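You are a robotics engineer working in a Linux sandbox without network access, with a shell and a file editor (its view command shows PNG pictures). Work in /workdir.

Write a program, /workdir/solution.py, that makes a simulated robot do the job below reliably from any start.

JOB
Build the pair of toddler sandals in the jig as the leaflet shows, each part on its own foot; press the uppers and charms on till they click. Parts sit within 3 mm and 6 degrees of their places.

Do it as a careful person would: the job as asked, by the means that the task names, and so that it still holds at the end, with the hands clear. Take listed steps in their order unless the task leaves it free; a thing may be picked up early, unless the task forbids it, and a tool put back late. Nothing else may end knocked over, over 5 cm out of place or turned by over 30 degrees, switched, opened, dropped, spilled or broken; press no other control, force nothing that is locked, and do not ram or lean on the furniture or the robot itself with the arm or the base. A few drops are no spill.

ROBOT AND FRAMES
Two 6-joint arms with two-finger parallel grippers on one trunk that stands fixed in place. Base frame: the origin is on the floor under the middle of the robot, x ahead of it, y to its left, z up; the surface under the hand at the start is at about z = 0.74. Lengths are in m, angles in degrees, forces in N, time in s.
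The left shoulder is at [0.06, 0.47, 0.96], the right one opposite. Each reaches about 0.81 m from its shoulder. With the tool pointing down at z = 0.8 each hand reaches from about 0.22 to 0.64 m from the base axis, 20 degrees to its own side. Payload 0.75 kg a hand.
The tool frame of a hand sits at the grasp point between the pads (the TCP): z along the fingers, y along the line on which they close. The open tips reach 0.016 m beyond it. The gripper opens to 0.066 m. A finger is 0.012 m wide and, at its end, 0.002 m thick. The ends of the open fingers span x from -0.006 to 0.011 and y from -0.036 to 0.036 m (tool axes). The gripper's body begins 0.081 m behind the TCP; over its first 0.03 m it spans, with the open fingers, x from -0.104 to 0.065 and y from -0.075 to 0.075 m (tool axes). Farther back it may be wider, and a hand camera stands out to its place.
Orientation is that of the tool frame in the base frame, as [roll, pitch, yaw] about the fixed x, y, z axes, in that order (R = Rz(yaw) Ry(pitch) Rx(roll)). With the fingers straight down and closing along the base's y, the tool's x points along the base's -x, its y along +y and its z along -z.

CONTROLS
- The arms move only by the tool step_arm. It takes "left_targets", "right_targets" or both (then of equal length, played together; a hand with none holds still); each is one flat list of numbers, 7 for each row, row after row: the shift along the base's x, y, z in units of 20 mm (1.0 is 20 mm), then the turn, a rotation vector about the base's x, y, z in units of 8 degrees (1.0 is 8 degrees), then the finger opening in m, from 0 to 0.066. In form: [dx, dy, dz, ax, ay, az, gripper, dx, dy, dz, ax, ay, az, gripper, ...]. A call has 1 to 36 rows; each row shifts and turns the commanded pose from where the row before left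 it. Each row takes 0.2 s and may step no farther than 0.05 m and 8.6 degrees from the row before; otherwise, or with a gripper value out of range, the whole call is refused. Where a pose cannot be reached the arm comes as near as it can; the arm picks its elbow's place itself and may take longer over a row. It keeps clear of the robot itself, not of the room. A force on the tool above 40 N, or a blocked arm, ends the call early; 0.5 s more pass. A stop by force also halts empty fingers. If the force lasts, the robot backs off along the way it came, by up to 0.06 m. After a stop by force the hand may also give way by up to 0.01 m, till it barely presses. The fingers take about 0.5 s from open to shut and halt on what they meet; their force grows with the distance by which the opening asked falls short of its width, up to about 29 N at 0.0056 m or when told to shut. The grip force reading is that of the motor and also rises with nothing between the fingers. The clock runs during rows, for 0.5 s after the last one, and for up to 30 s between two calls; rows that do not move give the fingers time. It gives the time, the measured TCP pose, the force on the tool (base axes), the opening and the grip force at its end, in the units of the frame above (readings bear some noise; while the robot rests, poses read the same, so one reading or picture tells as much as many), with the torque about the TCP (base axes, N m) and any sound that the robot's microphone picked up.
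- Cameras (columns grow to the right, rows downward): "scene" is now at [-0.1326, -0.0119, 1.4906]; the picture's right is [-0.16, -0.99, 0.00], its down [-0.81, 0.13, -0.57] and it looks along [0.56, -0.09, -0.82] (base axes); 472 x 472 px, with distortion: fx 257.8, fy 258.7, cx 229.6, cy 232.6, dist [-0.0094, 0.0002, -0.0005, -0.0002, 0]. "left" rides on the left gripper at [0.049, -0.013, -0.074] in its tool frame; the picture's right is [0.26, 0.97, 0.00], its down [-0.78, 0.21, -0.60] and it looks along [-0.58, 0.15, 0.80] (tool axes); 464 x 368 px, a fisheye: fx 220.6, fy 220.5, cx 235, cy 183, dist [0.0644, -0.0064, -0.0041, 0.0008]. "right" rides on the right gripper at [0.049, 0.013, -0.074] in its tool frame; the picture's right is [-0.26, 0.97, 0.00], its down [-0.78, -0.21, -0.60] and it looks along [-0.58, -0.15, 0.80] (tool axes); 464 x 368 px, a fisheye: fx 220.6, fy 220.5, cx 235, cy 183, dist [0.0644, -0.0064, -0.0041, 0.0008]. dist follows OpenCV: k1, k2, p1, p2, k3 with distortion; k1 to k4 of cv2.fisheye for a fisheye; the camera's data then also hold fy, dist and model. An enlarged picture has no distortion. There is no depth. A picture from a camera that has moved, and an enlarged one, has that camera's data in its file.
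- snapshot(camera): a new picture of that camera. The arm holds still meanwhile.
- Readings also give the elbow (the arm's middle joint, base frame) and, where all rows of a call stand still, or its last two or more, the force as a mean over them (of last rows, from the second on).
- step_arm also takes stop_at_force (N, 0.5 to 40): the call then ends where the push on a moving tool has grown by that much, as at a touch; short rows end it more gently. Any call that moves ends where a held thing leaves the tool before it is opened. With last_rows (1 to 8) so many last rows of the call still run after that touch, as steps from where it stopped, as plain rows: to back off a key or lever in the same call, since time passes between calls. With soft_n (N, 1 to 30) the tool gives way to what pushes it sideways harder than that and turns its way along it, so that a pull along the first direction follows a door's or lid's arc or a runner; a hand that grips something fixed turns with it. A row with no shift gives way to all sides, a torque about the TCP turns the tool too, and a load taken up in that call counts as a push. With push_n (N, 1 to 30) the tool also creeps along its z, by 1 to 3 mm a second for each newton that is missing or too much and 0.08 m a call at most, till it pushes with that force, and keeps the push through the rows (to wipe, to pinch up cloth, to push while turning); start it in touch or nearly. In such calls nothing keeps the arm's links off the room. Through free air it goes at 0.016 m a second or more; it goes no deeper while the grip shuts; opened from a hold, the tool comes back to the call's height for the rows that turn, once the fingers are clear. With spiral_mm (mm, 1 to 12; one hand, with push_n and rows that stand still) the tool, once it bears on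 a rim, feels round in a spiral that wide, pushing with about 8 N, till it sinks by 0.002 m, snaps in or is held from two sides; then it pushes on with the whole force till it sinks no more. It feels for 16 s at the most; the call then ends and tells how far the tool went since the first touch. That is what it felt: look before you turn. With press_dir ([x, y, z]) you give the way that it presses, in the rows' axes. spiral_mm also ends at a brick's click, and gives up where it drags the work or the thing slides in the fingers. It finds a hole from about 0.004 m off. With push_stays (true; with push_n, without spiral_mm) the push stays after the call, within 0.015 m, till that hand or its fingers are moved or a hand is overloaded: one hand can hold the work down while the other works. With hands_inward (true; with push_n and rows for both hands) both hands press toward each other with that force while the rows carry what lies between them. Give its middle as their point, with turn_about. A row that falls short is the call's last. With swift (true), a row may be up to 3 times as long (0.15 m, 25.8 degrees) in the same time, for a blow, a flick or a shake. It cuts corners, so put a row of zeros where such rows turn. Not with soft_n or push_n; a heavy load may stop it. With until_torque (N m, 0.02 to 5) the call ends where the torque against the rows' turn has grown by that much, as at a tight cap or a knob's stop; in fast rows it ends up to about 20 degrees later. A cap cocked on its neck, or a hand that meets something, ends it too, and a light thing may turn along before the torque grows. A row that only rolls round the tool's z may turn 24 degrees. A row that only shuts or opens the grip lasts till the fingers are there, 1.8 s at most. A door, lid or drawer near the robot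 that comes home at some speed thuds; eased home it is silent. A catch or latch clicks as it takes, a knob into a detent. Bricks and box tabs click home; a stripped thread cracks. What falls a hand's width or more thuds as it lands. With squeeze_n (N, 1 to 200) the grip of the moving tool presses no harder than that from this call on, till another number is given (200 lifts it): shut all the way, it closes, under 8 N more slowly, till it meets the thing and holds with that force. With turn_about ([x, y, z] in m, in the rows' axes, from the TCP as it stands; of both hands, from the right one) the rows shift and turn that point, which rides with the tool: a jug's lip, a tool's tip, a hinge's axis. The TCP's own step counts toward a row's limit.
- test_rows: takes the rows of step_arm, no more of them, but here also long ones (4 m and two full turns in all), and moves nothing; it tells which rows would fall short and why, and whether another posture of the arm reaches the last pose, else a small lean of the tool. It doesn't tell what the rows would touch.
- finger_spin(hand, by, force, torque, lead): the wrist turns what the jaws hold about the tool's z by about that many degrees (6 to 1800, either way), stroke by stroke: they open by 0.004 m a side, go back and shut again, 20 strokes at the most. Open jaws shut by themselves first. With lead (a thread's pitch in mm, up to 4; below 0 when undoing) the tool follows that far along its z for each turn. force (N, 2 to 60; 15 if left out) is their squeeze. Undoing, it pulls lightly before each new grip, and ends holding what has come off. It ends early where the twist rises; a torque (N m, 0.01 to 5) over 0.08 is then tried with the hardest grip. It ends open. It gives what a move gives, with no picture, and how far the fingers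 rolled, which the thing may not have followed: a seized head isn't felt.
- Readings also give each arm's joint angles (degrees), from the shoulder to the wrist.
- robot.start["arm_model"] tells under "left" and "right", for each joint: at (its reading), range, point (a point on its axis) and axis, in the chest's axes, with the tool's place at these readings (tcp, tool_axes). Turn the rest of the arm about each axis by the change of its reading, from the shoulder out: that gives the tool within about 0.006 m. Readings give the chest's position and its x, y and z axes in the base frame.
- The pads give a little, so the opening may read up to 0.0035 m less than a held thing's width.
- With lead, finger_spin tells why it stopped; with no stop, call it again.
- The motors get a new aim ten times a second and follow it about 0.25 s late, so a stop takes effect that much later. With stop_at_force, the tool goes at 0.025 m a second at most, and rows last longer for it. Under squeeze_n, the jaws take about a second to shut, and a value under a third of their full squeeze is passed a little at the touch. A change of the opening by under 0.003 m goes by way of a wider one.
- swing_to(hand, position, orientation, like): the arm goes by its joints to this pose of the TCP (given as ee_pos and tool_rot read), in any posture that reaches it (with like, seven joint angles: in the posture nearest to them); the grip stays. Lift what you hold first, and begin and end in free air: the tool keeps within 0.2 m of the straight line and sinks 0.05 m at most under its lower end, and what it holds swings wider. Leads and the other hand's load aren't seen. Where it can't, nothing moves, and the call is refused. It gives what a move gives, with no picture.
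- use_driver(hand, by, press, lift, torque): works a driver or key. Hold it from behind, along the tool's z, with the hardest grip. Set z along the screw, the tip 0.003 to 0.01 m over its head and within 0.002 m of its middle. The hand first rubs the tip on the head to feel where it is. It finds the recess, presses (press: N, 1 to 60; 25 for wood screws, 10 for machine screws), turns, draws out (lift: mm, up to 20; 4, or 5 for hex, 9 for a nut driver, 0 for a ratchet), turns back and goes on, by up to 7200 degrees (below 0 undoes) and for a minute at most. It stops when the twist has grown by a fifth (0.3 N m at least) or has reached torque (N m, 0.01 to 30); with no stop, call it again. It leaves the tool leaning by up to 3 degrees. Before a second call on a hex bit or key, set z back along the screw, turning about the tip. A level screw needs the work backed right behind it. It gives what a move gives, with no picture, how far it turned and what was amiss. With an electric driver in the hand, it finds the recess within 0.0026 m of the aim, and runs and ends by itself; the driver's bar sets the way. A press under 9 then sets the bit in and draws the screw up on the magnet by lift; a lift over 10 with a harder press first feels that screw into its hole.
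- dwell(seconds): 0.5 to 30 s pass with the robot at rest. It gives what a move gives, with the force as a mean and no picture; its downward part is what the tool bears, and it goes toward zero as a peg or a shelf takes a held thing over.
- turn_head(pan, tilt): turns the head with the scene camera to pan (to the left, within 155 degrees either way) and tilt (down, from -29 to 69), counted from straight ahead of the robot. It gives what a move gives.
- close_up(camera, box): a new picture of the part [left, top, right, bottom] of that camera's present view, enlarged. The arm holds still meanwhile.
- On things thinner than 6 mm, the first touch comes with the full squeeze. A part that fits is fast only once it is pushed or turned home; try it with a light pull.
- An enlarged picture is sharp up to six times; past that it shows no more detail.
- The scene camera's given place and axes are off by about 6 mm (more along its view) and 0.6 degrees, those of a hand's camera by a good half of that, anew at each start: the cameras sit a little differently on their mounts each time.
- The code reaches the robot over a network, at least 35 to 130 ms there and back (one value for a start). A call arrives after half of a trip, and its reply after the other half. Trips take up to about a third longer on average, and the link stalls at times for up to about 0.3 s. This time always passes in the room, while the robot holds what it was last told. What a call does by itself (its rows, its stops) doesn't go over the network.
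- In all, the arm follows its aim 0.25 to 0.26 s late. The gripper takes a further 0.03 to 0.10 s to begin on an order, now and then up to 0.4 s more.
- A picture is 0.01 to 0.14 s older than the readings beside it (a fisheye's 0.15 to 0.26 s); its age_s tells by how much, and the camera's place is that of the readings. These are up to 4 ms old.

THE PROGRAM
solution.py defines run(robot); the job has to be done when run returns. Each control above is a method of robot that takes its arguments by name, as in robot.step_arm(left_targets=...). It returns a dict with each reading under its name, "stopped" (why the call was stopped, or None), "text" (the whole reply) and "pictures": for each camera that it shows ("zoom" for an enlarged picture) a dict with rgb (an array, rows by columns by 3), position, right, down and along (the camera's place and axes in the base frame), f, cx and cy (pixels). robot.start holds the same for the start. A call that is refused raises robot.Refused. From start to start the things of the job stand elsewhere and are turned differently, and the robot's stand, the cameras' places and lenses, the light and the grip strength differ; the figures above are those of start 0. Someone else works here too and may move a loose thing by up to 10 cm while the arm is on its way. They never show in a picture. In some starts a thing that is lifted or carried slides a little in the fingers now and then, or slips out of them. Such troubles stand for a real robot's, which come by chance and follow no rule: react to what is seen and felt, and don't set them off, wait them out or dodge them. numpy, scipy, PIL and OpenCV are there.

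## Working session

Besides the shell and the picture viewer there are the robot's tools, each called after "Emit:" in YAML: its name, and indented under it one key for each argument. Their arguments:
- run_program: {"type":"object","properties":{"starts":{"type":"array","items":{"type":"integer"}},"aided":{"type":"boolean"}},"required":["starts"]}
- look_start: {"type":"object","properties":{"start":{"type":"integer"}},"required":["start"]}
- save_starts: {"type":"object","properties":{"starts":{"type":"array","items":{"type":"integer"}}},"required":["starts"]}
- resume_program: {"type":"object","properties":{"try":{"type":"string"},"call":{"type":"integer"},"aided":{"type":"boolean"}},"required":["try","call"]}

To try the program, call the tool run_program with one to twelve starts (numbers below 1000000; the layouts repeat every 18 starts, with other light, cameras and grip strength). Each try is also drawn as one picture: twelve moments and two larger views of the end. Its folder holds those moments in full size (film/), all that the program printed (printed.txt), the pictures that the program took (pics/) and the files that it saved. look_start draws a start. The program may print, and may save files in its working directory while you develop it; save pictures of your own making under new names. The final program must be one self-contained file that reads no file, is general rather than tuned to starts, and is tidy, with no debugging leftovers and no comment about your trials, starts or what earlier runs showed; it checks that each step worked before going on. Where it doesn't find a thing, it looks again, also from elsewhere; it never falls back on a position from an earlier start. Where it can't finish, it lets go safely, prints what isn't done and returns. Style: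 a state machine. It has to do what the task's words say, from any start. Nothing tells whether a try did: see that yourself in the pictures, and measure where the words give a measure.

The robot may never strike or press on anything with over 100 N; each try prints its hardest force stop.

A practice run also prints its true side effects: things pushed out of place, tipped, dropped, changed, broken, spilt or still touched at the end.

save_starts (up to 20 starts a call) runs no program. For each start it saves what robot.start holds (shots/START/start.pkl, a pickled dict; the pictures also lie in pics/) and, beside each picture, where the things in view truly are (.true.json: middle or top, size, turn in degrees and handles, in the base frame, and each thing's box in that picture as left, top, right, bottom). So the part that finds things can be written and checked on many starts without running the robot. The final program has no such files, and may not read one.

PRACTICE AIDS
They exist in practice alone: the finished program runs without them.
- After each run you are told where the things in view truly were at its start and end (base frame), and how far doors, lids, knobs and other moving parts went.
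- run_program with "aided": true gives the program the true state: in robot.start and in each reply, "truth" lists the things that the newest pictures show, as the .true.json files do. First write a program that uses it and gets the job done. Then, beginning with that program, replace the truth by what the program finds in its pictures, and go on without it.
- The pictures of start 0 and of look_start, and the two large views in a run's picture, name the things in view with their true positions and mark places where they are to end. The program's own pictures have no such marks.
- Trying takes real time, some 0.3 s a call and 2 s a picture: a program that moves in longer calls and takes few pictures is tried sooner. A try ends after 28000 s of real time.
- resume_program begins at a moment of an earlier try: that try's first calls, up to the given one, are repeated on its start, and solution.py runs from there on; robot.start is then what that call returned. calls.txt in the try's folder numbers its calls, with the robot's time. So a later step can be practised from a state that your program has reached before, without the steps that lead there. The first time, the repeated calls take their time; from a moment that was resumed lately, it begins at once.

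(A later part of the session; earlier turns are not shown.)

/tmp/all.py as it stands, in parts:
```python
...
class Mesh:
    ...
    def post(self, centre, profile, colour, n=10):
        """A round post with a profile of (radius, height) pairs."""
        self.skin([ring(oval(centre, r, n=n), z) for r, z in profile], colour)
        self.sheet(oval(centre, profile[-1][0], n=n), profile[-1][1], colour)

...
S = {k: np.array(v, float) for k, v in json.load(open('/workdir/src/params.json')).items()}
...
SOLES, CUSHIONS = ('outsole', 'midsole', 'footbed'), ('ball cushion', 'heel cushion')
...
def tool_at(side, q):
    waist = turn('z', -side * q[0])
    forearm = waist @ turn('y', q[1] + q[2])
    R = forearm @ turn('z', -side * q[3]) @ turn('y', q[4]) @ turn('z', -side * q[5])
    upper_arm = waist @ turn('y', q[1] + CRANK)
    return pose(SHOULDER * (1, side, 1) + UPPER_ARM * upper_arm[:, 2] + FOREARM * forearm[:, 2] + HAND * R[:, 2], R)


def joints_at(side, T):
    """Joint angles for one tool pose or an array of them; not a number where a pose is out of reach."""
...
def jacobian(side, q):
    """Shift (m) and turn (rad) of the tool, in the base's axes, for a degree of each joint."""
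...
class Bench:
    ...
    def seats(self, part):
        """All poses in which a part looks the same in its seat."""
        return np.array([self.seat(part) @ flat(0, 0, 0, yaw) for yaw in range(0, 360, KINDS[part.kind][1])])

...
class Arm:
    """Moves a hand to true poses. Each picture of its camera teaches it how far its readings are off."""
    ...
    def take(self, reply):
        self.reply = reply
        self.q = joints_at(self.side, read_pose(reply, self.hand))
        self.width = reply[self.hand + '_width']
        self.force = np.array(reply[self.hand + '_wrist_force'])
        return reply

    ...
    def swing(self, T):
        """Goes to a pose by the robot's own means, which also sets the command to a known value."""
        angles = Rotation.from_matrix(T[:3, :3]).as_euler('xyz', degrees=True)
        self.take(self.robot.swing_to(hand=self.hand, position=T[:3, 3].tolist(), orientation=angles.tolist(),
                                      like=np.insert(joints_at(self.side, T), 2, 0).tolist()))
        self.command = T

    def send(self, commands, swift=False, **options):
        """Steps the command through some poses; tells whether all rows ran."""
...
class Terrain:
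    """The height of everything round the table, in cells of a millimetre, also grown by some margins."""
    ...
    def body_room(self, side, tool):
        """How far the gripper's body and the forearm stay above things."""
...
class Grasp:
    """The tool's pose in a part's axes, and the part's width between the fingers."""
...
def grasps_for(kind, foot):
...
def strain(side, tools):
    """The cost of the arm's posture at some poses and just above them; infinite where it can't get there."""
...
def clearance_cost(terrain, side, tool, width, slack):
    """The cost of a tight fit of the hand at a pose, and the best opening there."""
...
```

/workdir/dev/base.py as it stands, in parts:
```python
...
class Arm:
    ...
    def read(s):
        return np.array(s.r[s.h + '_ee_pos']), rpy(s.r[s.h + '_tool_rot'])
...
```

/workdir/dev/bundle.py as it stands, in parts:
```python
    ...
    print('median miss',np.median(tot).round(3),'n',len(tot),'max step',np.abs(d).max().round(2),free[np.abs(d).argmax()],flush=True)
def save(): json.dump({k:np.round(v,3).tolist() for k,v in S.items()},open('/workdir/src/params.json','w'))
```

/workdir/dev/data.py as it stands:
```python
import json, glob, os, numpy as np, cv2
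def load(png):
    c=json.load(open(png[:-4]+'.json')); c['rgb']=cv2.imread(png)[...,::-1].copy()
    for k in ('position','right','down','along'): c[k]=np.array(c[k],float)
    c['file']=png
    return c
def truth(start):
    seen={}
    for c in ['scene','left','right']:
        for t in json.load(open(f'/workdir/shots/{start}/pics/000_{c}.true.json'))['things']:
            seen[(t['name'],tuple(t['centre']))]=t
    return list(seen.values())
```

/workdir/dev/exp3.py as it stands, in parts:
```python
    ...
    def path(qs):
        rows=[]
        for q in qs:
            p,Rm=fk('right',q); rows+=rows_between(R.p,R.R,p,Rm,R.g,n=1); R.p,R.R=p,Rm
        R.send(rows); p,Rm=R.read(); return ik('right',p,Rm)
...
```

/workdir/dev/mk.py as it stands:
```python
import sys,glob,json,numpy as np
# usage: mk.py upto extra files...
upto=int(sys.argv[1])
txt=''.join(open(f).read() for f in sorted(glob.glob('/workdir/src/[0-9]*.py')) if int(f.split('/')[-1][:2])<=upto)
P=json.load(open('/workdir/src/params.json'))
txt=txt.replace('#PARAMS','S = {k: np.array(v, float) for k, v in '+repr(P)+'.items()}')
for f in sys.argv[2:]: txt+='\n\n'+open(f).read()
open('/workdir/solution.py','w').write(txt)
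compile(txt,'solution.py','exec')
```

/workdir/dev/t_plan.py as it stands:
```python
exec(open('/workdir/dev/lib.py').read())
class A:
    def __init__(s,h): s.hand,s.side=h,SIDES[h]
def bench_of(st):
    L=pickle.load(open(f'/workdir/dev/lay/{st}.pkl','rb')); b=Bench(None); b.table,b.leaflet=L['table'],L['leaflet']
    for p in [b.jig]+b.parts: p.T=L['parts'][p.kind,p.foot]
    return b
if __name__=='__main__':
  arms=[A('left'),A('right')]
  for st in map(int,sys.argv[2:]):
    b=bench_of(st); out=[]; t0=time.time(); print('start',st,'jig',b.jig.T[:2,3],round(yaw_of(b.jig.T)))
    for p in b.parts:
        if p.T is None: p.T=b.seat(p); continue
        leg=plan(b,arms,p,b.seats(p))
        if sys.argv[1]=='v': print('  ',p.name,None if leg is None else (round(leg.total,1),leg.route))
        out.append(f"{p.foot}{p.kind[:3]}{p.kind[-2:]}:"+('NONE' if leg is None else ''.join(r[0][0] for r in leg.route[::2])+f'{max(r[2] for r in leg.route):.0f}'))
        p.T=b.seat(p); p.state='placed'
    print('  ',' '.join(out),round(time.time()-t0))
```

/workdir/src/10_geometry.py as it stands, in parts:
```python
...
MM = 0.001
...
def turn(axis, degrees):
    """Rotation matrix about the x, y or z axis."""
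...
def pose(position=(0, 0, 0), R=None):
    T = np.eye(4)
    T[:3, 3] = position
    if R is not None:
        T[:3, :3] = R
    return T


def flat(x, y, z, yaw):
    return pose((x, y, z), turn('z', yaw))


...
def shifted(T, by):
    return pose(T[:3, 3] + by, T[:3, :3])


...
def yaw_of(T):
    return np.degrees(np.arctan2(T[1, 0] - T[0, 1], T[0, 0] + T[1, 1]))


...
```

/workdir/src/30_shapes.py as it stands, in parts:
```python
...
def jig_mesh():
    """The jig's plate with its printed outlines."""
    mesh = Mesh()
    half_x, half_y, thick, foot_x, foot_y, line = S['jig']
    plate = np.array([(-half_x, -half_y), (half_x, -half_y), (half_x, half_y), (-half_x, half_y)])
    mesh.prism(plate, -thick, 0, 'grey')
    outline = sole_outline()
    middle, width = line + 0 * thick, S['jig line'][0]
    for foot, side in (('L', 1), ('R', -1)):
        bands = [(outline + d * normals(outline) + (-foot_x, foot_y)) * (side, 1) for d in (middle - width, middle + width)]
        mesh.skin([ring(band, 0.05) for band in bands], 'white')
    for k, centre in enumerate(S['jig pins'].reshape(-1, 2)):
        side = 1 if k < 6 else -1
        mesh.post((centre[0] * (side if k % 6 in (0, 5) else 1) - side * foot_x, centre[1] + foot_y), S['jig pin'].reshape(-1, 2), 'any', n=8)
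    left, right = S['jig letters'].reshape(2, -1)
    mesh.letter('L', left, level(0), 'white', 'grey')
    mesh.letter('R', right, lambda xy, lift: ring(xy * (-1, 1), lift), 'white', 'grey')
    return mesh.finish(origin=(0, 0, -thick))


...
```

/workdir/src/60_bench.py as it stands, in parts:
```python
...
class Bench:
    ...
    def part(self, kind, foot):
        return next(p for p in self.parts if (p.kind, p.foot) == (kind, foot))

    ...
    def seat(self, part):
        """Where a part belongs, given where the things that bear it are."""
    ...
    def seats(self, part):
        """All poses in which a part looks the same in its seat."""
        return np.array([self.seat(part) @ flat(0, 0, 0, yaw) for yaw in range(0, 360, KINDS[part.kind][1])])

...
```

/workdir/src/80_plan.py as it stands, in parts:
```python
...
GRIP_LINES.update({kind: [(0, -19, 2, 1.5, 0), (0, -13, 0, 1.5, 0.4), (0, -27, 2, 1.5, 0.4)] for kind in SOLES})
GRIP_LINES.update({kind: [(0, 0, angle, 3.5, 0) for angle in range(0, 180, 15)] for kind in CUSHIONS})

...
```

View /tmp/o.png

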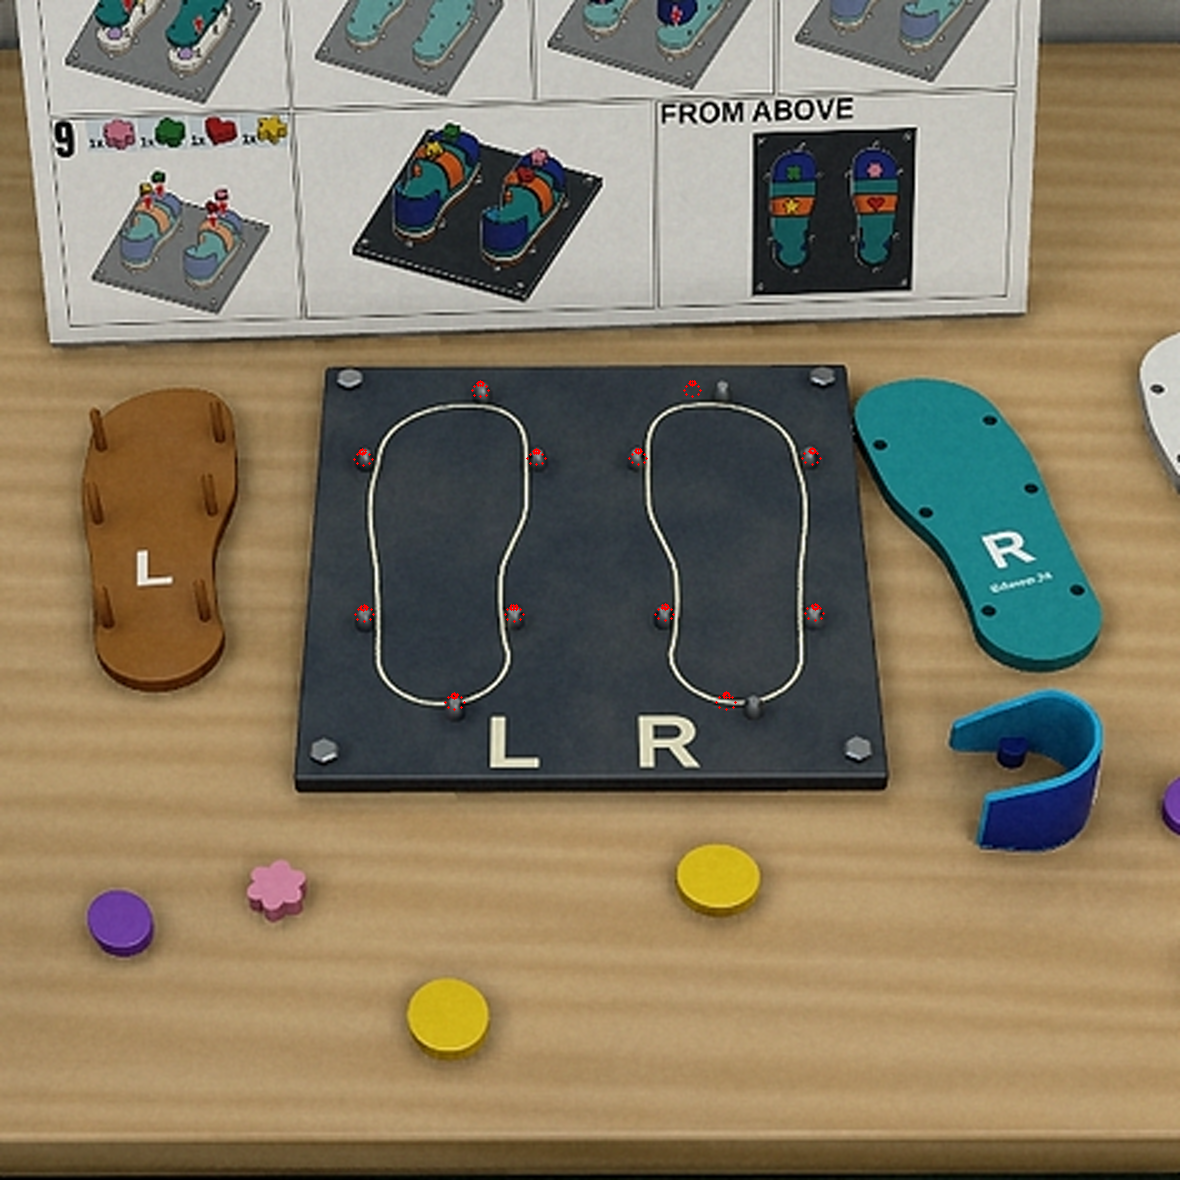

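```bash
cd /workdir; python3 - <<'EOF'
import json,numpy as np
P=json.load(open('src/params.json'))
pins=np.reshape(P['jig pins'],(-1,2)); pins[6]=(0,83.5); pins[11]=(5,-84)
pins[:6]+=(-56.5,5.2); pins[6:]+=(56.5,5.2); P['jig pins']=np.round(pins,1).ravel().tolist()
json.dump(P,open('src/params.json','w'))
s=open('src/30_shapes.py').read()
a=s.index("    for k, centre in enumerate(S['jig pins']"); z=s.index("    left, right = S['jig letters']")
s=s[:a]+"    for centre in S['jig pins'].reshape(-1, 2):\n        mesh.post(centre, S['jig pin'].reshape(-1, 2), 'any', n=8)\n"+s[z:]
s=s.replace("    middle, width = line + 0 * thick, S['jig line'][0]\n","    width = S['jig line'][0]\n").replace("(middle - width, middle + width)","(line - width, line + width)")
open('src/30_shapes.py','w').write(s)
s=open('src/80_plan.py').read()
s=s.replace("[(0, 0, angle, 3.5, 0) for angle","[(0, 0, angle, 3.8, 0) for angle")
open('src/80_plan.py','w').write(s)
s=open('src/60_bench.py').read()
s=s.replace('''        """All poses in which a part looks the same in its seat."""
        return np.array([self.seat(part) @ flat(0, 0, 0, yaw) for''','''        """All poses at which a part may be let go over its seat. A cushion falls the rest of the way into its hole."""
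        fall = 5.4 * MM if part.kind in CUSHIONS else 0
        return np.array([self.seat(part) @ flat(0, 0, fall, yaw) for''')
open('src/60_bench.py','w').write(s)
EOF
export OMP_NUM_THREADS=1 OPENBLAS_NUM_THREADS=1; python3 dev/t_plan.py q 0 1 2 3 4 5 6 7 8 > /tmp/a.txt & python3 dev/t_plan.py q 9 10 11 12 13 14 15 16 17 > /tmp/b.txt; wait; cat /tmp/a.txt /tmp/b.txt | paste - - | sed 's/Lout/Lo/;s/Rout/Ro/;s/le:/:/g;s/on:/:/g;s/ed:/:/g'
```

```text
start 0 jig [ 0.46 -0.11] -90	   Lo:lr0 Ro:r0 Lmid:r1 Rmid:lr1 Lbal:r0 Rbal:r0 Lhee:r0 Rhee:NONE Lfoo:lr0 Rfoo:r0 Ltoeap:NONE Rtoeap:NONE Lheeup:r0 Rheeup:NONE Rstrap:r0 Lcloer:r0 Lstaar:r1 Rfloer:NONE Rheart:r0 27
start 1 jig [ 0.51 -0.  ] -90	   Lo:l0 Ro:r1 Lmid:rl1 Rmid:lr1 Lbal:r2 Rbal:NONE Lhee:l0 Rhee:r0 Lfoo:NONE Rfoo:r0 Ltoeap:rl1 Rtoeap:lr1 Lheeup:rl0 Rheeup:lr0 Lstrap:l3 Rstrap:r0 Lcloer:rl0 Lstaar:l0 Rfloer:lr1 Rheart:NONE 23
start 2 jig [ 0.51 -0.16] -89	   Lo:lr1 Ro:r0 Lmid:r1 Rmid:lr1 Lbal:r0 Rbal:r0 Lhee:r0 Rhee:r0 Lfoo:lr0 Rfoo:r1 Ltoeap:r1 Rtoeap:NONE Lheeup:r0 Rheeup:r0 Lstrap:r2 Rstrap:r0 Lcloer:r0 Lstaar:NONE Rfloer:lr0 Rheart:NONE 20
start 3 jig [ 0.5  -0.06] -90	   Lo:l1 Ro:r0 Lmid:r1 Rmid:NONE Lbal:l1 Rbal:r0 Lhee:r0 Rhee:r0 Lfoo:l1 Rfoo:r0 Ltoeap:r2 Rtoeap:NONE Lheeup:r0 Rheeup:lr0 Lstrap:l1 Rstrap:r0 Lcloer:r2 Lstaar:r0 Rfloer:lr0 Rheart:r0 16
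start 4 jig [ 0.47 -0.12] -90	   Lo:lr0 Ro:r0 Lmid:r1 Rmid:lr0 Lbal:r0 Rbal:r0 Lhee:r1 Rhee:r0 Lfoo:lr0 Rfoo:r0 Ltoeap:r1 Rtoeap:NONE Lheeup:r0 Rheeup:NONE Lstrap:lr0 Rstrap:r0 Lcloer:r0 Lstaar:r0 Rheart:r0 18
start 5 jig [ 0.5  -0.22] -90	   Lo:r1 Ro:r2 Lmid:r0 Rmid:lr2 Lbal:r0 Rbal:r0 Lhee:r0 Rhee:r0 Lfoo:lr0 Rfoo:r1 Ltoeap:r1 Rtoeap:NONE Lheeup:r0 Rheeup:r0 Lstrap:lr0 Lcloer:r0 Lstaar:r0 Rfloer:r0 Rheart:r5 21
start 6 jig [ 0.56 -0.01] -90	   Lo:l1 Ro:rr1 Lmid:rrl2 Rmid:lr4 Lbal:l2 Rbal:r2 Lhee:r1 Rhee:r0 Lfoo:NONE Rfoo:r0 Ltoeap:NONE Rtoeap:lr2 Lheeup:rl0 Rheeup:lr0 Lstrap:NONE Rstrap:NONE Lcloer:NONE Lstaar:l0 Rfloer:lr2 Rheart:NONE 25
start 7 jig [ 0.5  -0.17] -90	   Lo:r4 Ro:r0 Lmid:r2 Rmid:lr0 Lbal:r0 Rbal:r0 Lhee:r0 Rhee:r0 Lfoo:lr0 Rfoo:r0 Ltoeap:r1 Rtoeap:NONE Lheeup:r0 Rheeup:r0 Lstrap:NONE Rstrap:r0 Lcloer:r0 Lstaar:r0 Rfloer:NONE Rheart:NONE 24
start 8 jig [ 0.55 -0.01] -90	   Lo:l1 Ro:r1 Lmid:rl2 Rmid:llr2 Lbal:l2 Rbal:r1 Lhee:l0 Rhee:r0 Lfoo:l1 Rfoo:r0 Ltoeap:NONE Rtoeap:lr2 Lheeup:rl0 Rheeup:lr0 Lstrap:l0 Rstrap:NONE Lcloer:rl2 Lstaar:l0 Rfloer:lr2 Rheart:r1 24
start 9 jig [0.5  0.04] -90	   Lo:l0 Ro:r1 Lmid:rl1 Rmid:l3 Lbal:NONE Rbal:r1 Lhee:r1 Rhee:r0 Lfoo:l0 Rfoo:r0 Ltoeap:NONE Rtoeap:lr2 Lheeup:l1 Rheeup:l1 Lstrap:l0 Rstrap:r1 Lcloer:NONE Lstaar:l0 Rfloer:l1 Rheart:lr0 19
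start 10 jig [ 0.5  -0.16] -90	   Lo:lr0 Ro:NONE Lmid:r0 Rmid:lr1 Lbal:r0 Rbal:r0 Lhee:l1 Rhee:r0 Lfoo:lr0 Rfoo:r0 Ltoeap:r1 Rtoeap:NONE Lheeup:r1 Rheeup:r0 Lstrap:lr0 Rstrap:r1 Lcloer:r0 Lstaar:NONE Rfloer:NONE Rheart:NONE 20
start 11 jig [ 0.56 -0.01] -90	   Lo:l1 Ro:r1 Lmid:rl1 Rmid:lr0 Lbal:NONE Rbal:r2 Lhee:l0 Rhee:r0 Lfoo:NONE Rfoo:r0 Ltoeap:NONE Rtoeap:lr2 Lheeup:rl0 Rheeup:lr0 Lstrap:l1 Rstrap:r0 Lcloer:NONE Lstaar:l0 Rfloer:r2 Rheart:r1 20
start 12 jig [ 0.56 -0.01] -90	   Lo:l1 Ro:r0 Lmid:rl1 Rmid:lr0 Lbal:NONE Rbal:r2 Lhee:r1 Rhee:l1 Lfoo:l2 Rfoo:r0 Ltoeap:NONE Rtoeap:lr2 Lheeup:rl0 Rheeup:lr0 Lstrap:NONE Rstrap:NONE Lcloer:NONE Lstaar:l0 Rfloer:lr2 Rheart:lr1 19
start 13 jig [ 0.51 -0.16] -90	   Lo:lr1 Ro:r0 Lmid:r1 Rmid:lr1 Lbal:r0 Rbal:r0 Lhee:r3 Rhee:r0 Lfoo:lr0 Rfoo:r0 Ltoeap:r1 Rtoeap:NONE Lheeup:r1 Rheeup:r0 Lstrap:NONE Rstrap:r0 Lcloer:r0 Lstaar:NONE Rfloer:NONE Rheart:r0 19
start 14 jig [ 0.51 -0.16] -90	   Lo:r1 Ro:rr2 Lmid:r1 Rmid:lr0 Lbal:r0 Rbal:r0 Lhee:r0 Rhee:r0 Lfoo:lr1 Rfoo:r1 Ltoeap:NONE Rtoeap:NONE Lheeup:r1 Rheeup:r0 Lstrap:NONE Rstrap:r0 Lcloer:r0 Lstaar:NONE Rfloer:NONE Rheart:r0 21
start 15 jig [ 0.5  -0.17] -90	   Lo:rr2 Ro:r0 Lmid:r1 Rmid:lr1 Lbal:r0 Rbal:r0 Lhee:l2 Rhee:r0 Lfoo:lr0 Rfoo:r0 Ltoeap:r2 Rtoeap:NONE Lheeup:r0 Rheeup:r0 Lstrap:NONE Rstrap:r0 Lcloer:r0 Lstaar:NONE Rfloer:NONE Rheart:r0 23
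start 16 jig [ 0.46 -0.15] -90	   Lo:lr1 Ro:r0 Lmid:r1 Rmid:lr1 Lbal:r0 Rbal:NONE Lhee:r0 Rhee:NONE Lfoo:lr0 Rfoo:r0 Ltoeap:r1 Rtoeap:NONE Lheeup:r0 Rheeup:r3 Lstrap:r1 Rstrap:r1 Lcloer:r0 Lstaar:l3 Rfloer:r1 Rheart:r0 31
start 17 jig [ 0.55 -0.01] -90	   Lo:l1 Ro:r0 Lmid:NONE Rmid:lr2 Lbal:l2 Rbal:r1 Lhee:r1 Rhee:r1 Lfoo:l0 Rfoo:r0 Ltoeap:NONE Rtoeap:lr2 Lheeup:rl0 Rheeup:lr0 Lstrap:l1 Rstrap:r0 Lcloer:NONE Lstaar:l0 Rfloer:lr2 Rheart:lr1 24
```

```bash
cd /workdir; cat >> dev/t_plan.py <<'EOF'
EOF
python3 - <<'EOF'
s=open('/workdir/dev/t_plan.py').read()
s=s.replace("if __name__","""def why(b,arms,p):
    ter=Terrain(b,without=p); out=[]
    for name,Ts in (('src',[p.T]),('dst',b.seats(p))):
        n=[0,0,0]
        for a in arms:
            for g in grasps_for(*p.shape):
                for T in Ts:
                    if not np.isfinite(strain(a.side,T@g.T)): continue
                    n[0]+=1
                    if ter.body_room(a.side,T@g.T)>0.006:
                        n[1]+=1; n[2]+=bool(np.isfinite(clearance_cost(ter,a.side,T@g.T,g.width,2*(name=='dst'))[0]))
        out.append(f'{name}{n}')
    return f"{p.name} {np.round(p.T[:2,3],2)} {yaw_of(p.T):.0f} "+' '.join(out)
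if __name__""")
s=s.replace("        if sys.argv[1]=='v'","        if leg is None: print('  NONE',st,why(b,arms,p))\n        if sys.argv[1]=='v'")
open('/workdir/dev/t_plan.py','w').write(s)
EOF
export OMP_NUM_THREADS=1 OPENBLAS_NUM_THREADS=1; python3 dev/t_plan.py q 0 1 2 3 4 5 6 7 8 > /tmp/a.txt & python3 dev/t_plan.py q 9 10 11 12 13 14 15 16 17 > /tmp/b.txt; wait; cat /tmp/a.txt /tmp/b.txt | grep '  NONE' | sed 's/  NONE //;s/, /,/g'
```

```text
0 right heel cushion [0.46 0.19] 49 src[138,131,131] dst[298,290,164]
0 left toe cap [ 0.32 -0.43] -81 src[6,6,6] dst[6,6,6]
0 right toe cap [0.28 0.22] 3 src[14,12,12] dst[10,7,7]
0 right heel cup [0.35 0.08] -85 src[18,10,10] dst[14,13,13]
0 right flower [0.43 0.01] 4 src[26,14,0] dst[132,60,60]
1 right ball cushion [0.42 0.15] 28 src[139,132,132] dst[66,66,36]
1 left footbed [0.71 0.41] -159 src[0,0,0] dst[19,19,19]
1 right heart [0.3  0.19] -12 src[35,23,23] dst[8,8,8]
2 right toe cap [0.38 0.14] -77 src[14,11,11] dst[8,7,7]
2 left star [0.42 0.22] 5 src[62,62,62] dst[145,145,145]
2 right heart [ 0.4  -0.04] 30 src[40,35,0] dst[36,32,32]
3 right midsole [0.52 0.23] -93 src[33,31,31] dst[29,29,29]
3 right toe cap [0.37 0.22] -94 src[14,11,11] dst[6,6,6]
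4 right toe cap [0.61 0.35] -102 src[2,2,2] dst[10,6,6]
4 right heel cup [0.28 0.17] -85 src[14,8,8] dst[14,12,12]
5 right toe cap [0.33 0.16] 143 src[16,11,11] dst[10,6,6]
6 left footbed [0.74 0.35] 146 src[0,0,0] dst[12,10,10]
6 left toe cap [ 0.36 -0.34] -139 src[14,14,14] dst[0,0,0]
6 left strap [0.39 0.07] 46 src[3,3,3] dst[3,3,3]
6 right strap [ 0.58 -0.4 ] 75 src[9,9,9] dst[4,4,4]
6 left clover [ 0.37 -0.18] 0 src[28,25,25] dst[0,0,0]
6 right heart [ 0.55 -0.14] 63 src[21,19,13] dst[7,7,7]
7 right toe cap [0.38 0.19] 82 src[14,12,12] dst[9,7,7]
7 left strap [0.55 0.32] 28 src[11,11,11] dst[8,8,8]
7 right flower [0.29 0.23] -5 src[39,26,26] dst[132,96,96]
7 right heart [ 0.48 -0.04] 123 src[16,11,0] dst[37,33,33]
8 left toe cap [ 0.38 -0.3 ] 89 src[13,12,12] dst[0,0,0]
8 right strap [ 0.72 -0.35] 73 src[3,3,3] dst[4,4,4]
9 left ball cushion [ 0.29 -0.18] 134 src[158,111,95] dst[108,108,76]
9 left toe cap [ 0.42 -0.46] 31 src[14,14,14] dst[6,6,6]
9 left clover [ 0.41 -0.13] 40 src[20,14,14] dst[36,36,36]
10 right outsole [ 0.68 -0.59] 158 src[0,0,0] dst[34,29,29]
10 right toe cap [0.34 0.12] 116 src[16,10,10] dst[8,6,6]
10 left star [0.41 0.24] 4 src[63,63,63] dst[180,160,160]
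10 right flower [0.34 0.21] 21 src[35,31,31] dst[126,30,30]
10 right heart [ 0.52 -0.03] -17 src[9,3,3] dst[37,33,33]
11 left ball cushion [ 0.4  -0.06] -2 src[150,145,145] dst[28,28,10]
11 left footbed [0.72 0.42] -155 src[0,0,0] dst[12,12,12]
11 left toe cap [ 0.51 -0.57] -24 src[14,14,14] dst[0,0,0]
11 left clover [ 0.49 -0.34] 14 src[20,20,20] dst[0,0,0]
12 left ball cushion [ 0.37 -0.13] 4 src[161,141,141] dst[26,26,10]
12 left toe cap [ 0.41 -0.42] -178 src[14,13,13] dst[0,0,0]
12 left strap [0.66 0.46] -169 src[0,0,0] dst[3,3,3]
12 right strap [ 0.65 -0.48] 48 src[6,6,6] dst[4,4,4]
12 left clover [ 0.35 -0.38] 11 src[20,20,20] dst[0,0,0]
13 right toe cap [0.46 0.2 ] 87 src[11,11,11] dst[8,7,7]
13 left strap [0.37 0.16] -95 src[14,11,11] dst[8,8,8]
13 left star [0.32 0.24] -15 src[63,51,51] dst[180,170,170]
13 right flower [ 0.48 -0.04] 4 src[13,4,0] dst[126,96,96]
14 left toe cap [ 0.37 -0.4 ] -95 src[7,7,7] dst[6,5,5]
14 right toe cap [0.34 0.28] 63 src[7,7,7] dst[8,7,7]
14 left strap [0.51 0.26] 150 src[14,14,14] dst[8,8,8]
14 left star [0.35 0.19] 48 src[65,59,59] dst[175,170,170]
14 right flower [0.4  0.21] -1 src[42,42,42] dst[120,96,96]
15 right toe cap [0.34 0.31] -66 src[14,9,9] dst[10,8,8]
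15 left strap [0.33 0.13] -123 src[10,9,9] dst[8,8,8]
15 left star [0.64 0.19] -12 src[10,10,10] dst[215,210,210]
15 right flower [0.28 0.25] -9 src[39,23,23] dst[132,108,108]
16 right ball cushion [0.46 0.13] 25 src[122,117,117] dst[270,212,174]
16 right heel cushion [0.25 0.1 ] 49 src[206,40,18] dst[310,304,168]
16 right toe cap [0.33 0.3 ] 166 src[14,14,14] dst[10,7,7]
17 left midsole [ 0.67 -0.31] 89 src[12,9,9] dst[12,12,12]
17 left toe cap [ 0.51 -0.3 ] -3 src[14,14,14] dst[0,0,0]
17 left clover [0.37 0.06] 15 src[36,28,28] dst[0,0,0]
```

```bash
cd /workdir; cat > /tmp/d.py <<'EOF'
import sys; sys.argv=['x']
exec(open('/workdir/dev/t_plan.py').read().split("if __name__")[0])
for st in (6,11,17,1):
  b=bench_of(st)
  for p in b.parts: p.T=b.seat(p)
  p=b.part('toe cap','L')
  for lean in (-42,-36,-30,30,36,42,48):
    for about in (0,180):
        g=Grasp((0,-0.006),3+about,lean,0.06,0.002,0); T=p.T@g.T
        if T[0,2]>0: print(st,lean,joints_at(1,T),joints_at(1,shifted(T,(0,0,0.06))),joints_at(-1,T))
EOF
python3 /tmp/d.py; python3 -c "
import pickle;s=pickle.load(open('/workdir/shots/0/start.pkl','rb'));print([j['range'] for j in s['arm_model']['left']['joints']] if 'joints' in s['arm_model']['left'] else s['arm_model']['left'])"
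```

```text
6 -42 [ 46.49  71.19  29.98 -38.25  55.21  65.22] [ 46.49  66.16  28.55 -35.79  60.38  60.61] [50.91   nan   nan   nan   nan   nan]
6 -36 [45.31   nan   nan   nan   nan   nan] [45.31   nan   nan   nan   nan   nan] [49.86   nan   nan   nan   nan   nan]
6 -30 [44. nan nan nan nan nan] [44. nan nan nan nan nan] [48.69   nan   nan   nan   nan   nan]
6 30 [44.33   nan   nan   nan   nan   nan] [44.33   nan   nan   nan   nan   nan] [48.98   nan   nan   nan   nan   nan]
6 36 [45.57   nan   nan   nan   nan   nan] [45.57   nan   nan   nan   nan   nan] [50.09   nan   nan   nan   nan   nan]
6 42 [  46.68   70.7    31.76  -38.88   54.33 -113.62] [  46.68   65.36   30.91  -36.4    59.23 -118.14] [51.09   nan   nan   nan   nan   nan]
6 48 [  47.75   68.54   39.31  -49.41   49.25 -103.39] [  47.75   62.38   39.94  -46.1    52.97 -108.65] [52.04   nan   nan   nan   nan   nan]
11 -42 [ 46.47  70.93  30.51 -38.4   55.07  65.53] [ 46.47  65.87  29.12 -35.93  60.21  60.91] [50.95   nan   nan   nan   nan   nan]
11 -36 [45.28   nan   nan   nan   nan   nan] [45.28   nan   nan   nan   nan   nan] [49.9  nan  nan  nan  nan  nan]
11 -30 [43.98   nan   nan   nan   nan   nan] [43.98   nan   nan   nan   nan   nan] [48.73   nan   nan   nan   nan   nan]
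11 30 [44.31   nan   nan   nan   nan   nan] [44.31   nan   nan   nan   nan   nan] [49.02   nan   nan   nan   nan   nan]
11 36 [  45.55   77.48   15.3   -29.2    64.73 -123.97] [45.55   nan   nan   nan   nan   nan] [50.13   nan   nan   nan   nan   nan]
11 42 [  46.66   70.46   32.24  -39.03   54.2  -113.32] [  46.66   65.11   31.41  -36.53   59.1  -117.86] [51.13   nan   nan   nan   nan   nan]
11 48 [  47.73   68.38   39.65  -49.55   49.22 -103.13] [  47.73   62.21   40.28  -46.22   52.94 -108.41] [52.08   nan   nan   nan   nan   nan]
17 -42 [ 46.75  71.38  29.59 -38.25  55.49  65.27] [ 46.75  66.37  28.13 -35.82  60.67  60.67] [50.92   nan   nan   nan   nan   nan]
17 -36 [45.57   nan   nan   nan   nan   nan] [45.57   nan   nan   nan   nan   nan] [49.86   nan   nan   nan   nan   nan]
17 -30 [44.26   nan   nan   nan   nan   nan] [44.26   nan   nan   nan   nan   nan] [48.68   nan   nan   nan   nan   nan]
17 30 [44.59   nan   nan   nan   nan   nan] [44.59   nan   nan   nan   nan   nan] [48.98   nan   nan   nan   nan   nan]
17 36 [45.83   nan   nan   nan   nan   nan] [45.83   nan   nan   nan   nan   nan] [50.09   nan   nan   nan   nan   nan]
17 42 [  46.95   70.88   31.4   -38.88   54.59 -113.56] [  46.95   65.55   30.53  -36.43   59.5  -118.07] [51.09   nan   nan   nan   nan   nan]
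17 48 [  48.02   68.69   39.01  -49.37   49.49 -103.37] [  48.02   62.52   39.66  -46.1    53.21 -108.6 ] [52.05   nan   nan   nan   nan   nan]
1 -42 [ 49.58  58.67  55.53 -46.17  47.81  79.62] [ 49.58  52.87  54.89 -42.41  52.43  73.76] [54.65   nan   nan   nan   nan   nan]
1 -36 [ 48.26  59.85  50.32 -36.03  51.63  70.01] [ 48.26  54.61  48.78 -33.27  57.21  65.27] [53.5  nan  nan  nan  nan  nan]
1 -30 [ 46.8   62.38  42.86 -27.08  57.59  61.49] [ 46.8   57.88  40.1  -25.29  64.11  57.82] [52.22   nan   nan   nan   nan   nan]
1 30 [  47.16   61.63   44.96  -27.58   56.55 -117.4 ] [  47.16   56.91   42.58  -25.72   62.9  -121.09] [52.54   nan   nan   nan   nan   nan]
1 36 [  48.55   59.58   51.58  -36.58   51.   -108.96] [  48.55   54.18   50.29  -33.75   56.46 -113.73] [53.75   nan   nan   nan   nan   nan]
1 42 [ 49.8   58.72  56.25 -46.72  47.42 -99.43] [  49.8    52.79   55.84  -42.92   51.92 -105.3 ] [54.84   nan   nan   nan   nan   nan]
1 48 [ 50.99  58.61  59.88 -57.7   45.66 -89.01] [ 50.99  52.18  60.28 -53.12  49.09 -95.76] [55.88   nan   nan   nan   nan   nan]
{'at': [51.52, 14.97, 0.0, 81.39, 0.02, 84.85, 51.21], 'range': [[-175.0, 175.0], [-104.0, 70.0], [0.0, 0.0], [2.0, 178.0], [-175.0, 175.0], [-105.0, 126.0], [-175.0, 175.0]], 'point': [[0.06, 0.47, -0.048], [0.06, 0.47, 0.0], [0.06, 0.47, 0.0], [0.144, 0.3643, 0.2744], [0.2677, 0.2087, 0.2523], [0.3296, 0.1309, 0.2412], [0.3282, 0.1326, 0.1365]], 'axis': [[0.0, 0.0, -1.0], [0.7828, 0.6223, 0.0], [0.0, 0.0, 0.0], [0.7828, 0.6223, 0.0], [-0.6185, 0.778, 0.1107], [0.7828, 0.6223, -0.0003], [0.0133, -0.0163, 0.9998]], 'slides': [False, False, False, False, False, False, False], 'tcp': [0.327, 0.1342, 0.0415], 'tool_axes': [[-0.9999, 0.0043, 0.0126], [0.0045, 0.9999, 0.0162], [-0.0125, 0.0163, -0.9998]]}
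```

```bash
cd /workdir; cat > /tmp/d.py <<'EOF'
exec(open('/workdir/dev/lib.py').read())
for st in range(3):
    log=pickle.load(open(f'runs/007_start{st}/log.pkl','rb'))
    X=[];Y=[]
    for k in range(3):
        A=[];F=[]
        for l in log:
            if l['tag'][0]!=k or l['tag'][1]=='descend': continue
            J=jacobian(-1,l['read'])*180/np.pi; d=np.radians(l['qs'][-1]-l['read'])
            A.append((np.linalg.inv(J.T)*d)[:3]); F.append(l['F'])
        A=np.array(A);F=np.array(F); print('  pose',k,'F mean',F.mean(0),'sd',F.std(0))
        X.append((A-A.mean(0)).reshape(-1,6)); Y.append((F-F.mean(0)).ravel())
    X=np.concatenate(X);Y=np.concatenate(Y); kp,*_=np.linalg.lstsq(X,Y,rcond=None); print(st,kp,'res',np.std(Y-X@kp))
EOF
python3 /tmp/d.py
```

```text
  pose 0 F mean [ 0.15  0.12 -0.46] sd [0.83 0.75 1.96]
  pose 1 F mean [ 0.24 -0.02 -0.54] sd [0.74 0.58 2.06]
  pose 2 F mean [ 0.05 -0.02 -0.48] sd [0.89 1.09 1.95]
0 [-14.83 -33.04 -27.85 -41.47  23.4    7.22] res 1.07023008216127
  pose 0 F mean [ 0.42  0.34 -0.38] sd [0.82 0.86 1.8 ]
  pose 1 F mean [ 0.26  0.   -0.56] sd [0.61 0.58 1.94]
  pose 2 F mean [ 0.29  0.35 -0.43] sd [1.16 1.43 1.8 ]
1 [-15.72 -42.77 -36.41 -31.45  30.15   2.62] res 0.933334726237017
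  pose 0 F mean [ 0.25  0.12 -0.41] sd [0.89 0.92 1.84]
  pose 1 F mean [ 0.29 -0.07 -0.42] sd [0.67 0.7  1.9 ]
  pose 2 F mean [-0.03  0.04 -0.36] sd [0.79 1.13 1.99]
2 [-14.82 -28.66 -26.09 -38.69  28.73   4.76] res 1.0789801474379996
```

```bash
cd /workdir; cat > dev/exp6.py <<'EOF'
import pickle
np.set_printoptions(precision=2,suppress=True,linewidth=200)
MOVES=[]
def leaning(heading,tilt,flip): return turn('z',heading)@turn('y',180-tilt)@turn('z',180*flip)
def run(robot):
    import os; print(os.getcwd(), os.path.exists('/workdir/src/params.json'), os.cpu_count())
    L=Arm(robot,'left'); R=Arm(robot,'right'); log=[]
    t=robot.start['time']; L.swing(pose((0.3,0.40,0.95),leaning(0,0,0))); print('swing',L.reply['time']-t, list(L.reply.keys()))
    for y in (0.1,0.25,0.6):
      for x in (0.17,0.20,0.23):
        r=robot.test_rows(left_targets=[(x-0.3)/0.02,(y-0.4)/0.02,0,0,0,0,0.066]+[0,0,-0.5,0,0,0,0.066]*20); print(x,y,r['text'][:230].replace('\n',' '))
    L.swing(pose((0.26,0.62,1.05),leaning(0,0,0)))
    def show(tag):
        qc=joints_at(-1,R.command); T=tool_at(-1,R.q)
        log.append(dict(tag=tag,qc=qc,q=R.q,F=R.force,M=R.reply['right_wrist_torque']))
        print(tag,'p',(T[:3,3]-T0[:3,3])*1000,'cmd-read',qc-R.q,'F',R.force,R.reply['right_wrist_torque'],R.reply['stopped'],round(R.reply['time'],1))
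    T0=pose((0.445,-0.11,0.80),leaning(0,30,1)); R.opening=0.0
    R.swing(shifted(T0,(0,0,0.08))); R.send([T0,T0]); show('free')
    for k in range(1,15):
        R.send([shifted(T0,(0,0,-0.006*k))]*2); show(f'down{k*6}')
        if abs(R.force[2])>28: break
    R.send([T0,T0]); show('up')
    R.send([shifted(T0,(0,0,-0.02))]*2); show('near')
    for n in (5,15,25):
        R.take(robot.step_arm(right_targets=[0,0,0,0,0,0,0.0]*10,push_n=n,press_dir=[0,0,-1])); show(f'push{n}'); print(R.reply['text'][:300].replace('\n',' '))
    R.send([R.command]*2); show('still')
    R.send([shifted(R.command,(0,0,0.03))]*2); show('up30')
    R.send([shifted(R.command,(0,0,-0.06))],stop_at_force=6); show('stop'); print(R.reply['text'][:300].replace('\n',' '))
    R.send([shifted(R.command,(0,0,0.03))]*2); show('up30')
    print(R.reply['text'])
    pickle.dump(log,open('log.pkl','wb'))
EOF
python3 dev/mk.py 70 dev/exp6.py
```

```text
(no output)
```

Emit:
run_program:
  starts: [0]

```text
start 0: the program ran to its end; ended at 30 s after 30 calls; force stops 0; side effects: none; picture: runs/009_start0/film.png
truly, at the start (base frame, m): left outsole middle [0.469, 0.074, 0.755], turned -89.0 degrees; left midsole middle [0.458, -0.425, 0.744], turned -94.0 degrees; left footbed middle [0.44, 0.287, 0.744], turned -90.0 degrees; heel cushion middle [0.453, 0.195, 0.744], turned 61.0 degrees; ball cushion middle [0.297, -0.048, 0.744], turned -149.0 degrees; right outsole middle [0.365, -0.563, 0.755], turned -19.0 degrees; right midsole middle [0.615, 0.168, 0.744], turned 86.0 degrees; right footbed middle [0.48, -0.295, 0.744], turned -92.0 degrees; heel cushion middle [0.351, -0.284, 0.744], turned -2.0 degrees; ball cushion middle [0.311, 0.011, 0.744], turned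 110.0 degrees; left toe cap middle [0.316, -0.428, 0.757], turned -82.0 degrees; clover charm middle [0.264, -0.447, 0.744], turned 156.0 degrees; left instep strap middle [0.371, 0.41, 0.762], turned 98.0 degrees; star charm middle [0.264, 0.147, 0.744], turned -43.0 degrees; left heel cup middle [0.29, -0.292, 0.76], turned 110.0 degrees; right toe cap middle [0.276, 0.229, 0.757], turned 2.0 degrees
truly, at the end (base frame, m): left outsole middle [0.469, 0.074, 0.755], turned -89.0 degrees; left midsole middle [0.458, -0.425, 0.744], turned -94.0 degrees; left footbed middle [0.44, 0.287, 0.744], turned -90.0 degrees; heel cushion middle [0.453, 0.195, 0.744], turned 61.0 degrees; ball cushion middle [0.297, -0.048, 0.744], turned -149.0 degrees; right outsole middle [0.365, -0.563, 0.755], turned -19.0 degrees; right midsole middle [0.615, 0.168, 0.744], turned 86.0 degrees; right footbed middle [0.48, -0.295, 0.744], turned -92.0 degrees; heel cushion middle [0.351, -0.284, 0.744], turned -2.0 degrees; ball cushion middle [0.311, 0.011, 0.744], turned 110.0 degrees; left toe cap middle [0.316, -0.428, 0.757], turned -82.0 degrees; clover charm middle [0.264, -0.447, 0.744], turned 156.0 degrees; left instep strap middle [0.371, 0.41, 0.762], turned 98.0 degrees; star charm middle [0.264, 0.147, 0.744], turned -43.0 degrees; left heel cup middle [0.29, -0.292, 0.76], turned 110.0 degrees; right toe cap middle [0.276, 0.229, 0.757], turned 2.0 degrees
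1.02, 0.26, -0.65] left_wrist_torque: [0.05, -0.01, 0.01] left_width: 0.066 left_grasp_force: 0.1 left_joint angles: [-36.7, -19.9, 0.0, 113.6, -0.1, 87.6, -36.
push25 p [ -2.8  -1.8 -37. ] cmd-read [-0.4  -1.97 -0.51  3.21  1.08 -3.87] F [-13.4 -10.   23.2] [-0.12, 0.08, -0.09] None 25.5
time: 25.5 left_ee_pos: [0.2591, 0.6192, 1.0436] left_tool_rot: [-179.3, -1.1, -179.8] left_wrist_force: [1.6, 1.3, -0.7] left_mean force: [0.76, 0.0, -0.72] left_wrist_torque: [0.05, 0.03, 0.0] left_width: 0.066 left_grasp_force: 0.0 left_joint angles: [-36.8, -19.9, 0.0, 113.6, -0.1, 87.6, -36.6] 
still p [ -2.8  -1.8 -36.9] cmd-read [-0.4  -1.96 -0.51  3.2   1.07 -3.86] F [-12.2  -9.7  24. ] [-0.15, 0.07, -0.12] None 26.5
up30 p [ -6.5  -4.6 -35.5] cmd-read [-0.24 -5.15 -0.54  3.06  2.79 -3.9 ] F [ 2.1  2.  -2.2] [0.01, 0.01, -0.02] None 27.4
STOPPED stopped in row 1 (right hand): the force on the tool changed by as much as was asked; the commanded pose now lies on the row's line, as far along as the tool got
stop p [ -4.4  -2.3 -36.5] cmd-read [-0.23  2.19 -0.82 -2.4  -1.69  3.12] F [0.5 0.3 3.1] [-0.01, -0.1, -0.03] stopped in row 1 (right hand): the force on the tool changed by as much as was asked; the commanded pose now lies on the row's line, as far along as the tool got 29.0
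time: 29.0 left_ee_pos: [0.259, 0.6192, 1.0438] left_tool_rot: [-179.4, -1.1, -179.8] left_wrist_force: [-0.2, -0.1, 0.2] left_wrist_torque: [0.03, -0.06, 0.02] left_width: 0.066 left_grasp_force: 0.0 left_joint angles: [-36.8, -19.9, 0.0, 113.6, -0.1, 87.7, -36.6] left_elbow: [0.0231, 0.4421, 1.261
up30 p [ -6.1  -4.6 -14.5] cmd-read [-0.23  1.13 -0.37 -2.46 -2.21  2.88] F [ 0.7  2.8 -3.1] [0.02, -0.01, 0.0] None 30.0
time: 30.0
left_ee_pos: [0.259, 0.6192, 1.0437]
left_tool_rot: [-179.4, -1.1, -179.8]
left_wrist_force: [-0.6, -0.4, 0.4]
left_wrist_torque: [0.05, -0.07, -0.02]
left_width: 0.066
left_grasp_force: 0.0
left_joint angles: [-36.8, -19.9, 0.0, 113.6, -0.1, 87.7, -36.6]
left_elbow: [0.0231, 0.4421, 1.2619]
right_ee_pos: [0.4389, -0.1146, 0.7855]
right_tool_rot: [178.2, -28.7, 0.9]
right_wrist_force: [0.7, 2.8, -3.1]
right_wrist_torque: [0.02, -0.01, 0.0]
right_width: 0.0
right_grasp_force: 22.6
right_joint angles: [51.8, 38.3, 0.0, 93.0, -39.6, 38.0, -99.2]
right_elbow: [0.204, -0.287, 1.1589]
right joints allow a turn about the tool's z of: [270.0, -70.0]
chest position: [0.0, 0.0, 0.96]
chest axes: [[1.0, 0.0, 0.0], [0.0, 1.0, 0.0], [0.0, 0.0, 1.0]]
head pan, tilt: [-9.1, 55.2]
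```

```bash
cd /workdir; grep -v '^time\|^left_\|^right_\|^chest\|^head' runs/009_start0/printed.txt | cut -c1-330
```

```text
/workdir/runs/009_start0 True 2
swing 1.7 ['stopped', 'text', 'time', 'left_ee_pos', 'left_tool_rot', 'left_wrist_force', 'left_wrist_torque', 'left_width', 'left_grasp_force', 'left_joint angles', 'left_elbow', 'right_ee_pos', 'right_tool_rot', 'right_wrist_force', 'right_wrist_torque', 'right_width', 'right_grasp_force', 'right_joint angles', 'right_elbow', 
0.17 0.1 left hand would fall short: row 12, 13, 14, 15, 16, 17, 18, 19, 20, 21 (row 12: the arm would meet the robot's body; short by 0.013 m and 0.0 degrees; no clear posture reaches the last pose from here)
0.2 0.1 left hand would fall short: row 17, 18, 19, 20, 21 (row 17: the arm would meet the robot's body; short by 0.005 m and 0.0 degrees; no clear posture reaches the last pose from here; it does with the tool turned by [0.0, 30.0, 0.0] 
0.23 0.1 left hand would fall short: row 20, 21 (row 20: the arm would meet the robot's body; short by 0.006 m and 0.0 degrees; no clear posture reaches the last pose from here; it does with the tool turned by [-11.0, 11.0, 0.0] degrees ab
0.17 0.25 left hand would fall short: row 12, 13, 14, 15, 16, 17, 18, 19, 20, 21 (row 12: the arm would meet the robot's body; short by 0.013 m and 0.0 degrees; no clear posture reaches the last pose from here)
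0.2 0.25 left hand would fall short: row 17, 18, 19, 20, 21 (row 17: the arm would meet the robot's body; short by 0.005 m and 0.0 degrees; no clear posture reaches the last pose from here; it does with the tool turned by [0.0, 30.0, 0.0] 
0.23 0.25 left hand would fall short: row 20, 21 (row 20: the arm would meet the robot's body; short by 0.006 m and 0.0 degrees; no clear posture reaches the last pose from here; it does with the tool turned by [-11.0, 11.0, 0.0] degrees ab
0.17 0.6 left hand would fall short: row 12, 13, 14, 15, 16, 17, 18, 19, 20, 21 (row 12: the arm would meet the robot's body; short by 0.012 m and 0.0 degrees; no clear posture reaches the last pose from here)
0.2 0.6 left hand would fall short: row 17, 18, 19, 20, 21 (row 17: the arm would meet the robot's body; short by 0.005 m and 0.0 degrees; no clear posture reaches the last pose from here; it does with the tool turned by [-21.0, 21.0, 0.0
0.23 0.6 left hand would fall short: row 20, 21 (row 20: the arm would meet the robot's body; short by 0.006 m and 0.0 degrees; no clear posture reaches the last pose from here; it does with the tool turned by [-11.0, 11.0, 0.0] degrees ab
free p [-1.8 -2.6 -3.6] cmd-read [-0.   -0.22 -0.28 -0.09 -0.22 -0.04] F [0.9 0.4 1.1] [-0.03, 0.02, -0.02] None 8.0
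down6 p [ -2.3  -2.7 -11.5] cmd-read [-0.04 -0.46 -0.25 -0.05 -0.2  -0.01] F [ 1.  -0.3  1.5] [-0.07, 0.02, -0.02] None 8.9
down12 p [ -2.6  -2.3 -17.4] cmd-read [-0.06 -0.46 -0.18 -0.29 -0.22  0.28] F [ 1.  -0.2  1.8] [-0.01, 0.01, -0.03] None 9.9
down18 p [ -2.7  -3.  -24.1] cmd-read [-0.02 -0.47 -0.34 -0.14 -0.07  0.31] F [-0.5  0.   0.9] [-0.05, -0.01, 0.0] None 10.9
down24 p [ -2.8  -3.1 -30.3] cmd-read [-0.03 -0.51 -0.32 -0.12 -0.12  0.19] F [-0.7 -0.2  1.4] [-0.03, 0.03, -0.03] None 11.8
down30 p [ -3.   -3.2 -36.4] cmd-read [-0.02 -0.47 -0.43 -0.07  0.05  0.13] F [-0.3 -0.7  1.9] [-0.06, 0.04, -0.02] None 12.8
down36 p [ -2.7  -3.1 -36.7] cmd-read [-0.08  0.21 -0.46 -0.37 -0.54  0.4 ] F [-5.9 -4.5 10.3] [-0.02, 0.02, -0.02] None 13.8
down42 p [ -2.3  -3.  -37. ] cmd-read [-0.18  0.91 -0.62 -0.22 -1.    0.14] F [-14.7 -11.4  22.2] [-0.04, 0.12, 0.02] None 14.7
down48 p [ -2.2  -3.  -37.1] cmd-read [-0.3   1.65 -0.76 -0.32 -1.62  0.27] F [-19.  -16.2  29.8] [-0.1, 0.18, 0.07] None 15.7
up p [ -5.4  -4.6 -18.6] cmd-read [-0.15 -1.9  -0.32  0.11  0.14 -0.19] F [ 1.9  2.9 -3.8] [0.02, -0.02, 0.03] None 16.8
near p [ -2.9  -1.3 -23.9] cmd-read [-0.15 -0.24 -0.34 -0.07  0.01  0.22] F [-0.2  0.8  2.2] [-0.05, 0.04, 0.03] None 17.8
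push5 p [ -3.1  -1.8 -36.7] cmd-read [-0.2  -1.84 -0.42  1.92  1.19 -2.03] F [-3.2 -2.   7.6] [0.01, -0.02, -0.03] None 20.4
push15 p [ -3.   -1.8 -36.8] cmd-read [-0.28 -1.9  -0.43  2.34  1.11 -2.64] F [-6.1 -5.  13.7] [-0.08, -0.03, -0.08] None 22.9
push25 p [ -2.8  -1.8 -37. ] cmd-read [-0.4  -1.97 -0.51  3.21  1.08 -3.87] F [-13.4 -10.   23.2] [-0.12, 0.08, -0.09] None 25.5
still p [ -2.8  -1.8 -36.9] cmd-read [-0.4  -1.96 -0.51  3.2   1.07 -3.86] F [-12.2  -9.7  24. ] [-0.15, 0.07, -0.12] None 26.5
up30 p [ -6.5  -4.6 -35.5] cmd-read [-0.24 -5.15 -0.54  3.06  2.79 -3.9 ] F [ 2.1  2.  -2.2] [0.01, 0.01, -0.02] None 27.4
STOPPED stopped in row 1 (right hand): the force on the tool changed by as much as was asked; the commanded pose now lies on the row's line, as far along as the tool got
stop p [ -4.4  -2.3 -36.5] cmd-read [-0.23  2.19 -0.82 -2.4  -1.69  3.12] F [0.5 0.3 3.1] [-0.01, -0.1, -0.03] stopped in row 1 (right hand): the force on the tool changed by as much as was asked; the commanded pose now lies on the row's line, as far along as the tool got 29.0
up30 p [ -6.1  -4.6 -14.5] cmd-read [-0.23  1.13 -0.37 -2.46 -2.21  2.88] F [ 0.7  2.8 -3.1] [0.02, -0.01, 0.0] None 30.0
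right joints allow a turn about the tool's z of: [270.0, -70.0]
```

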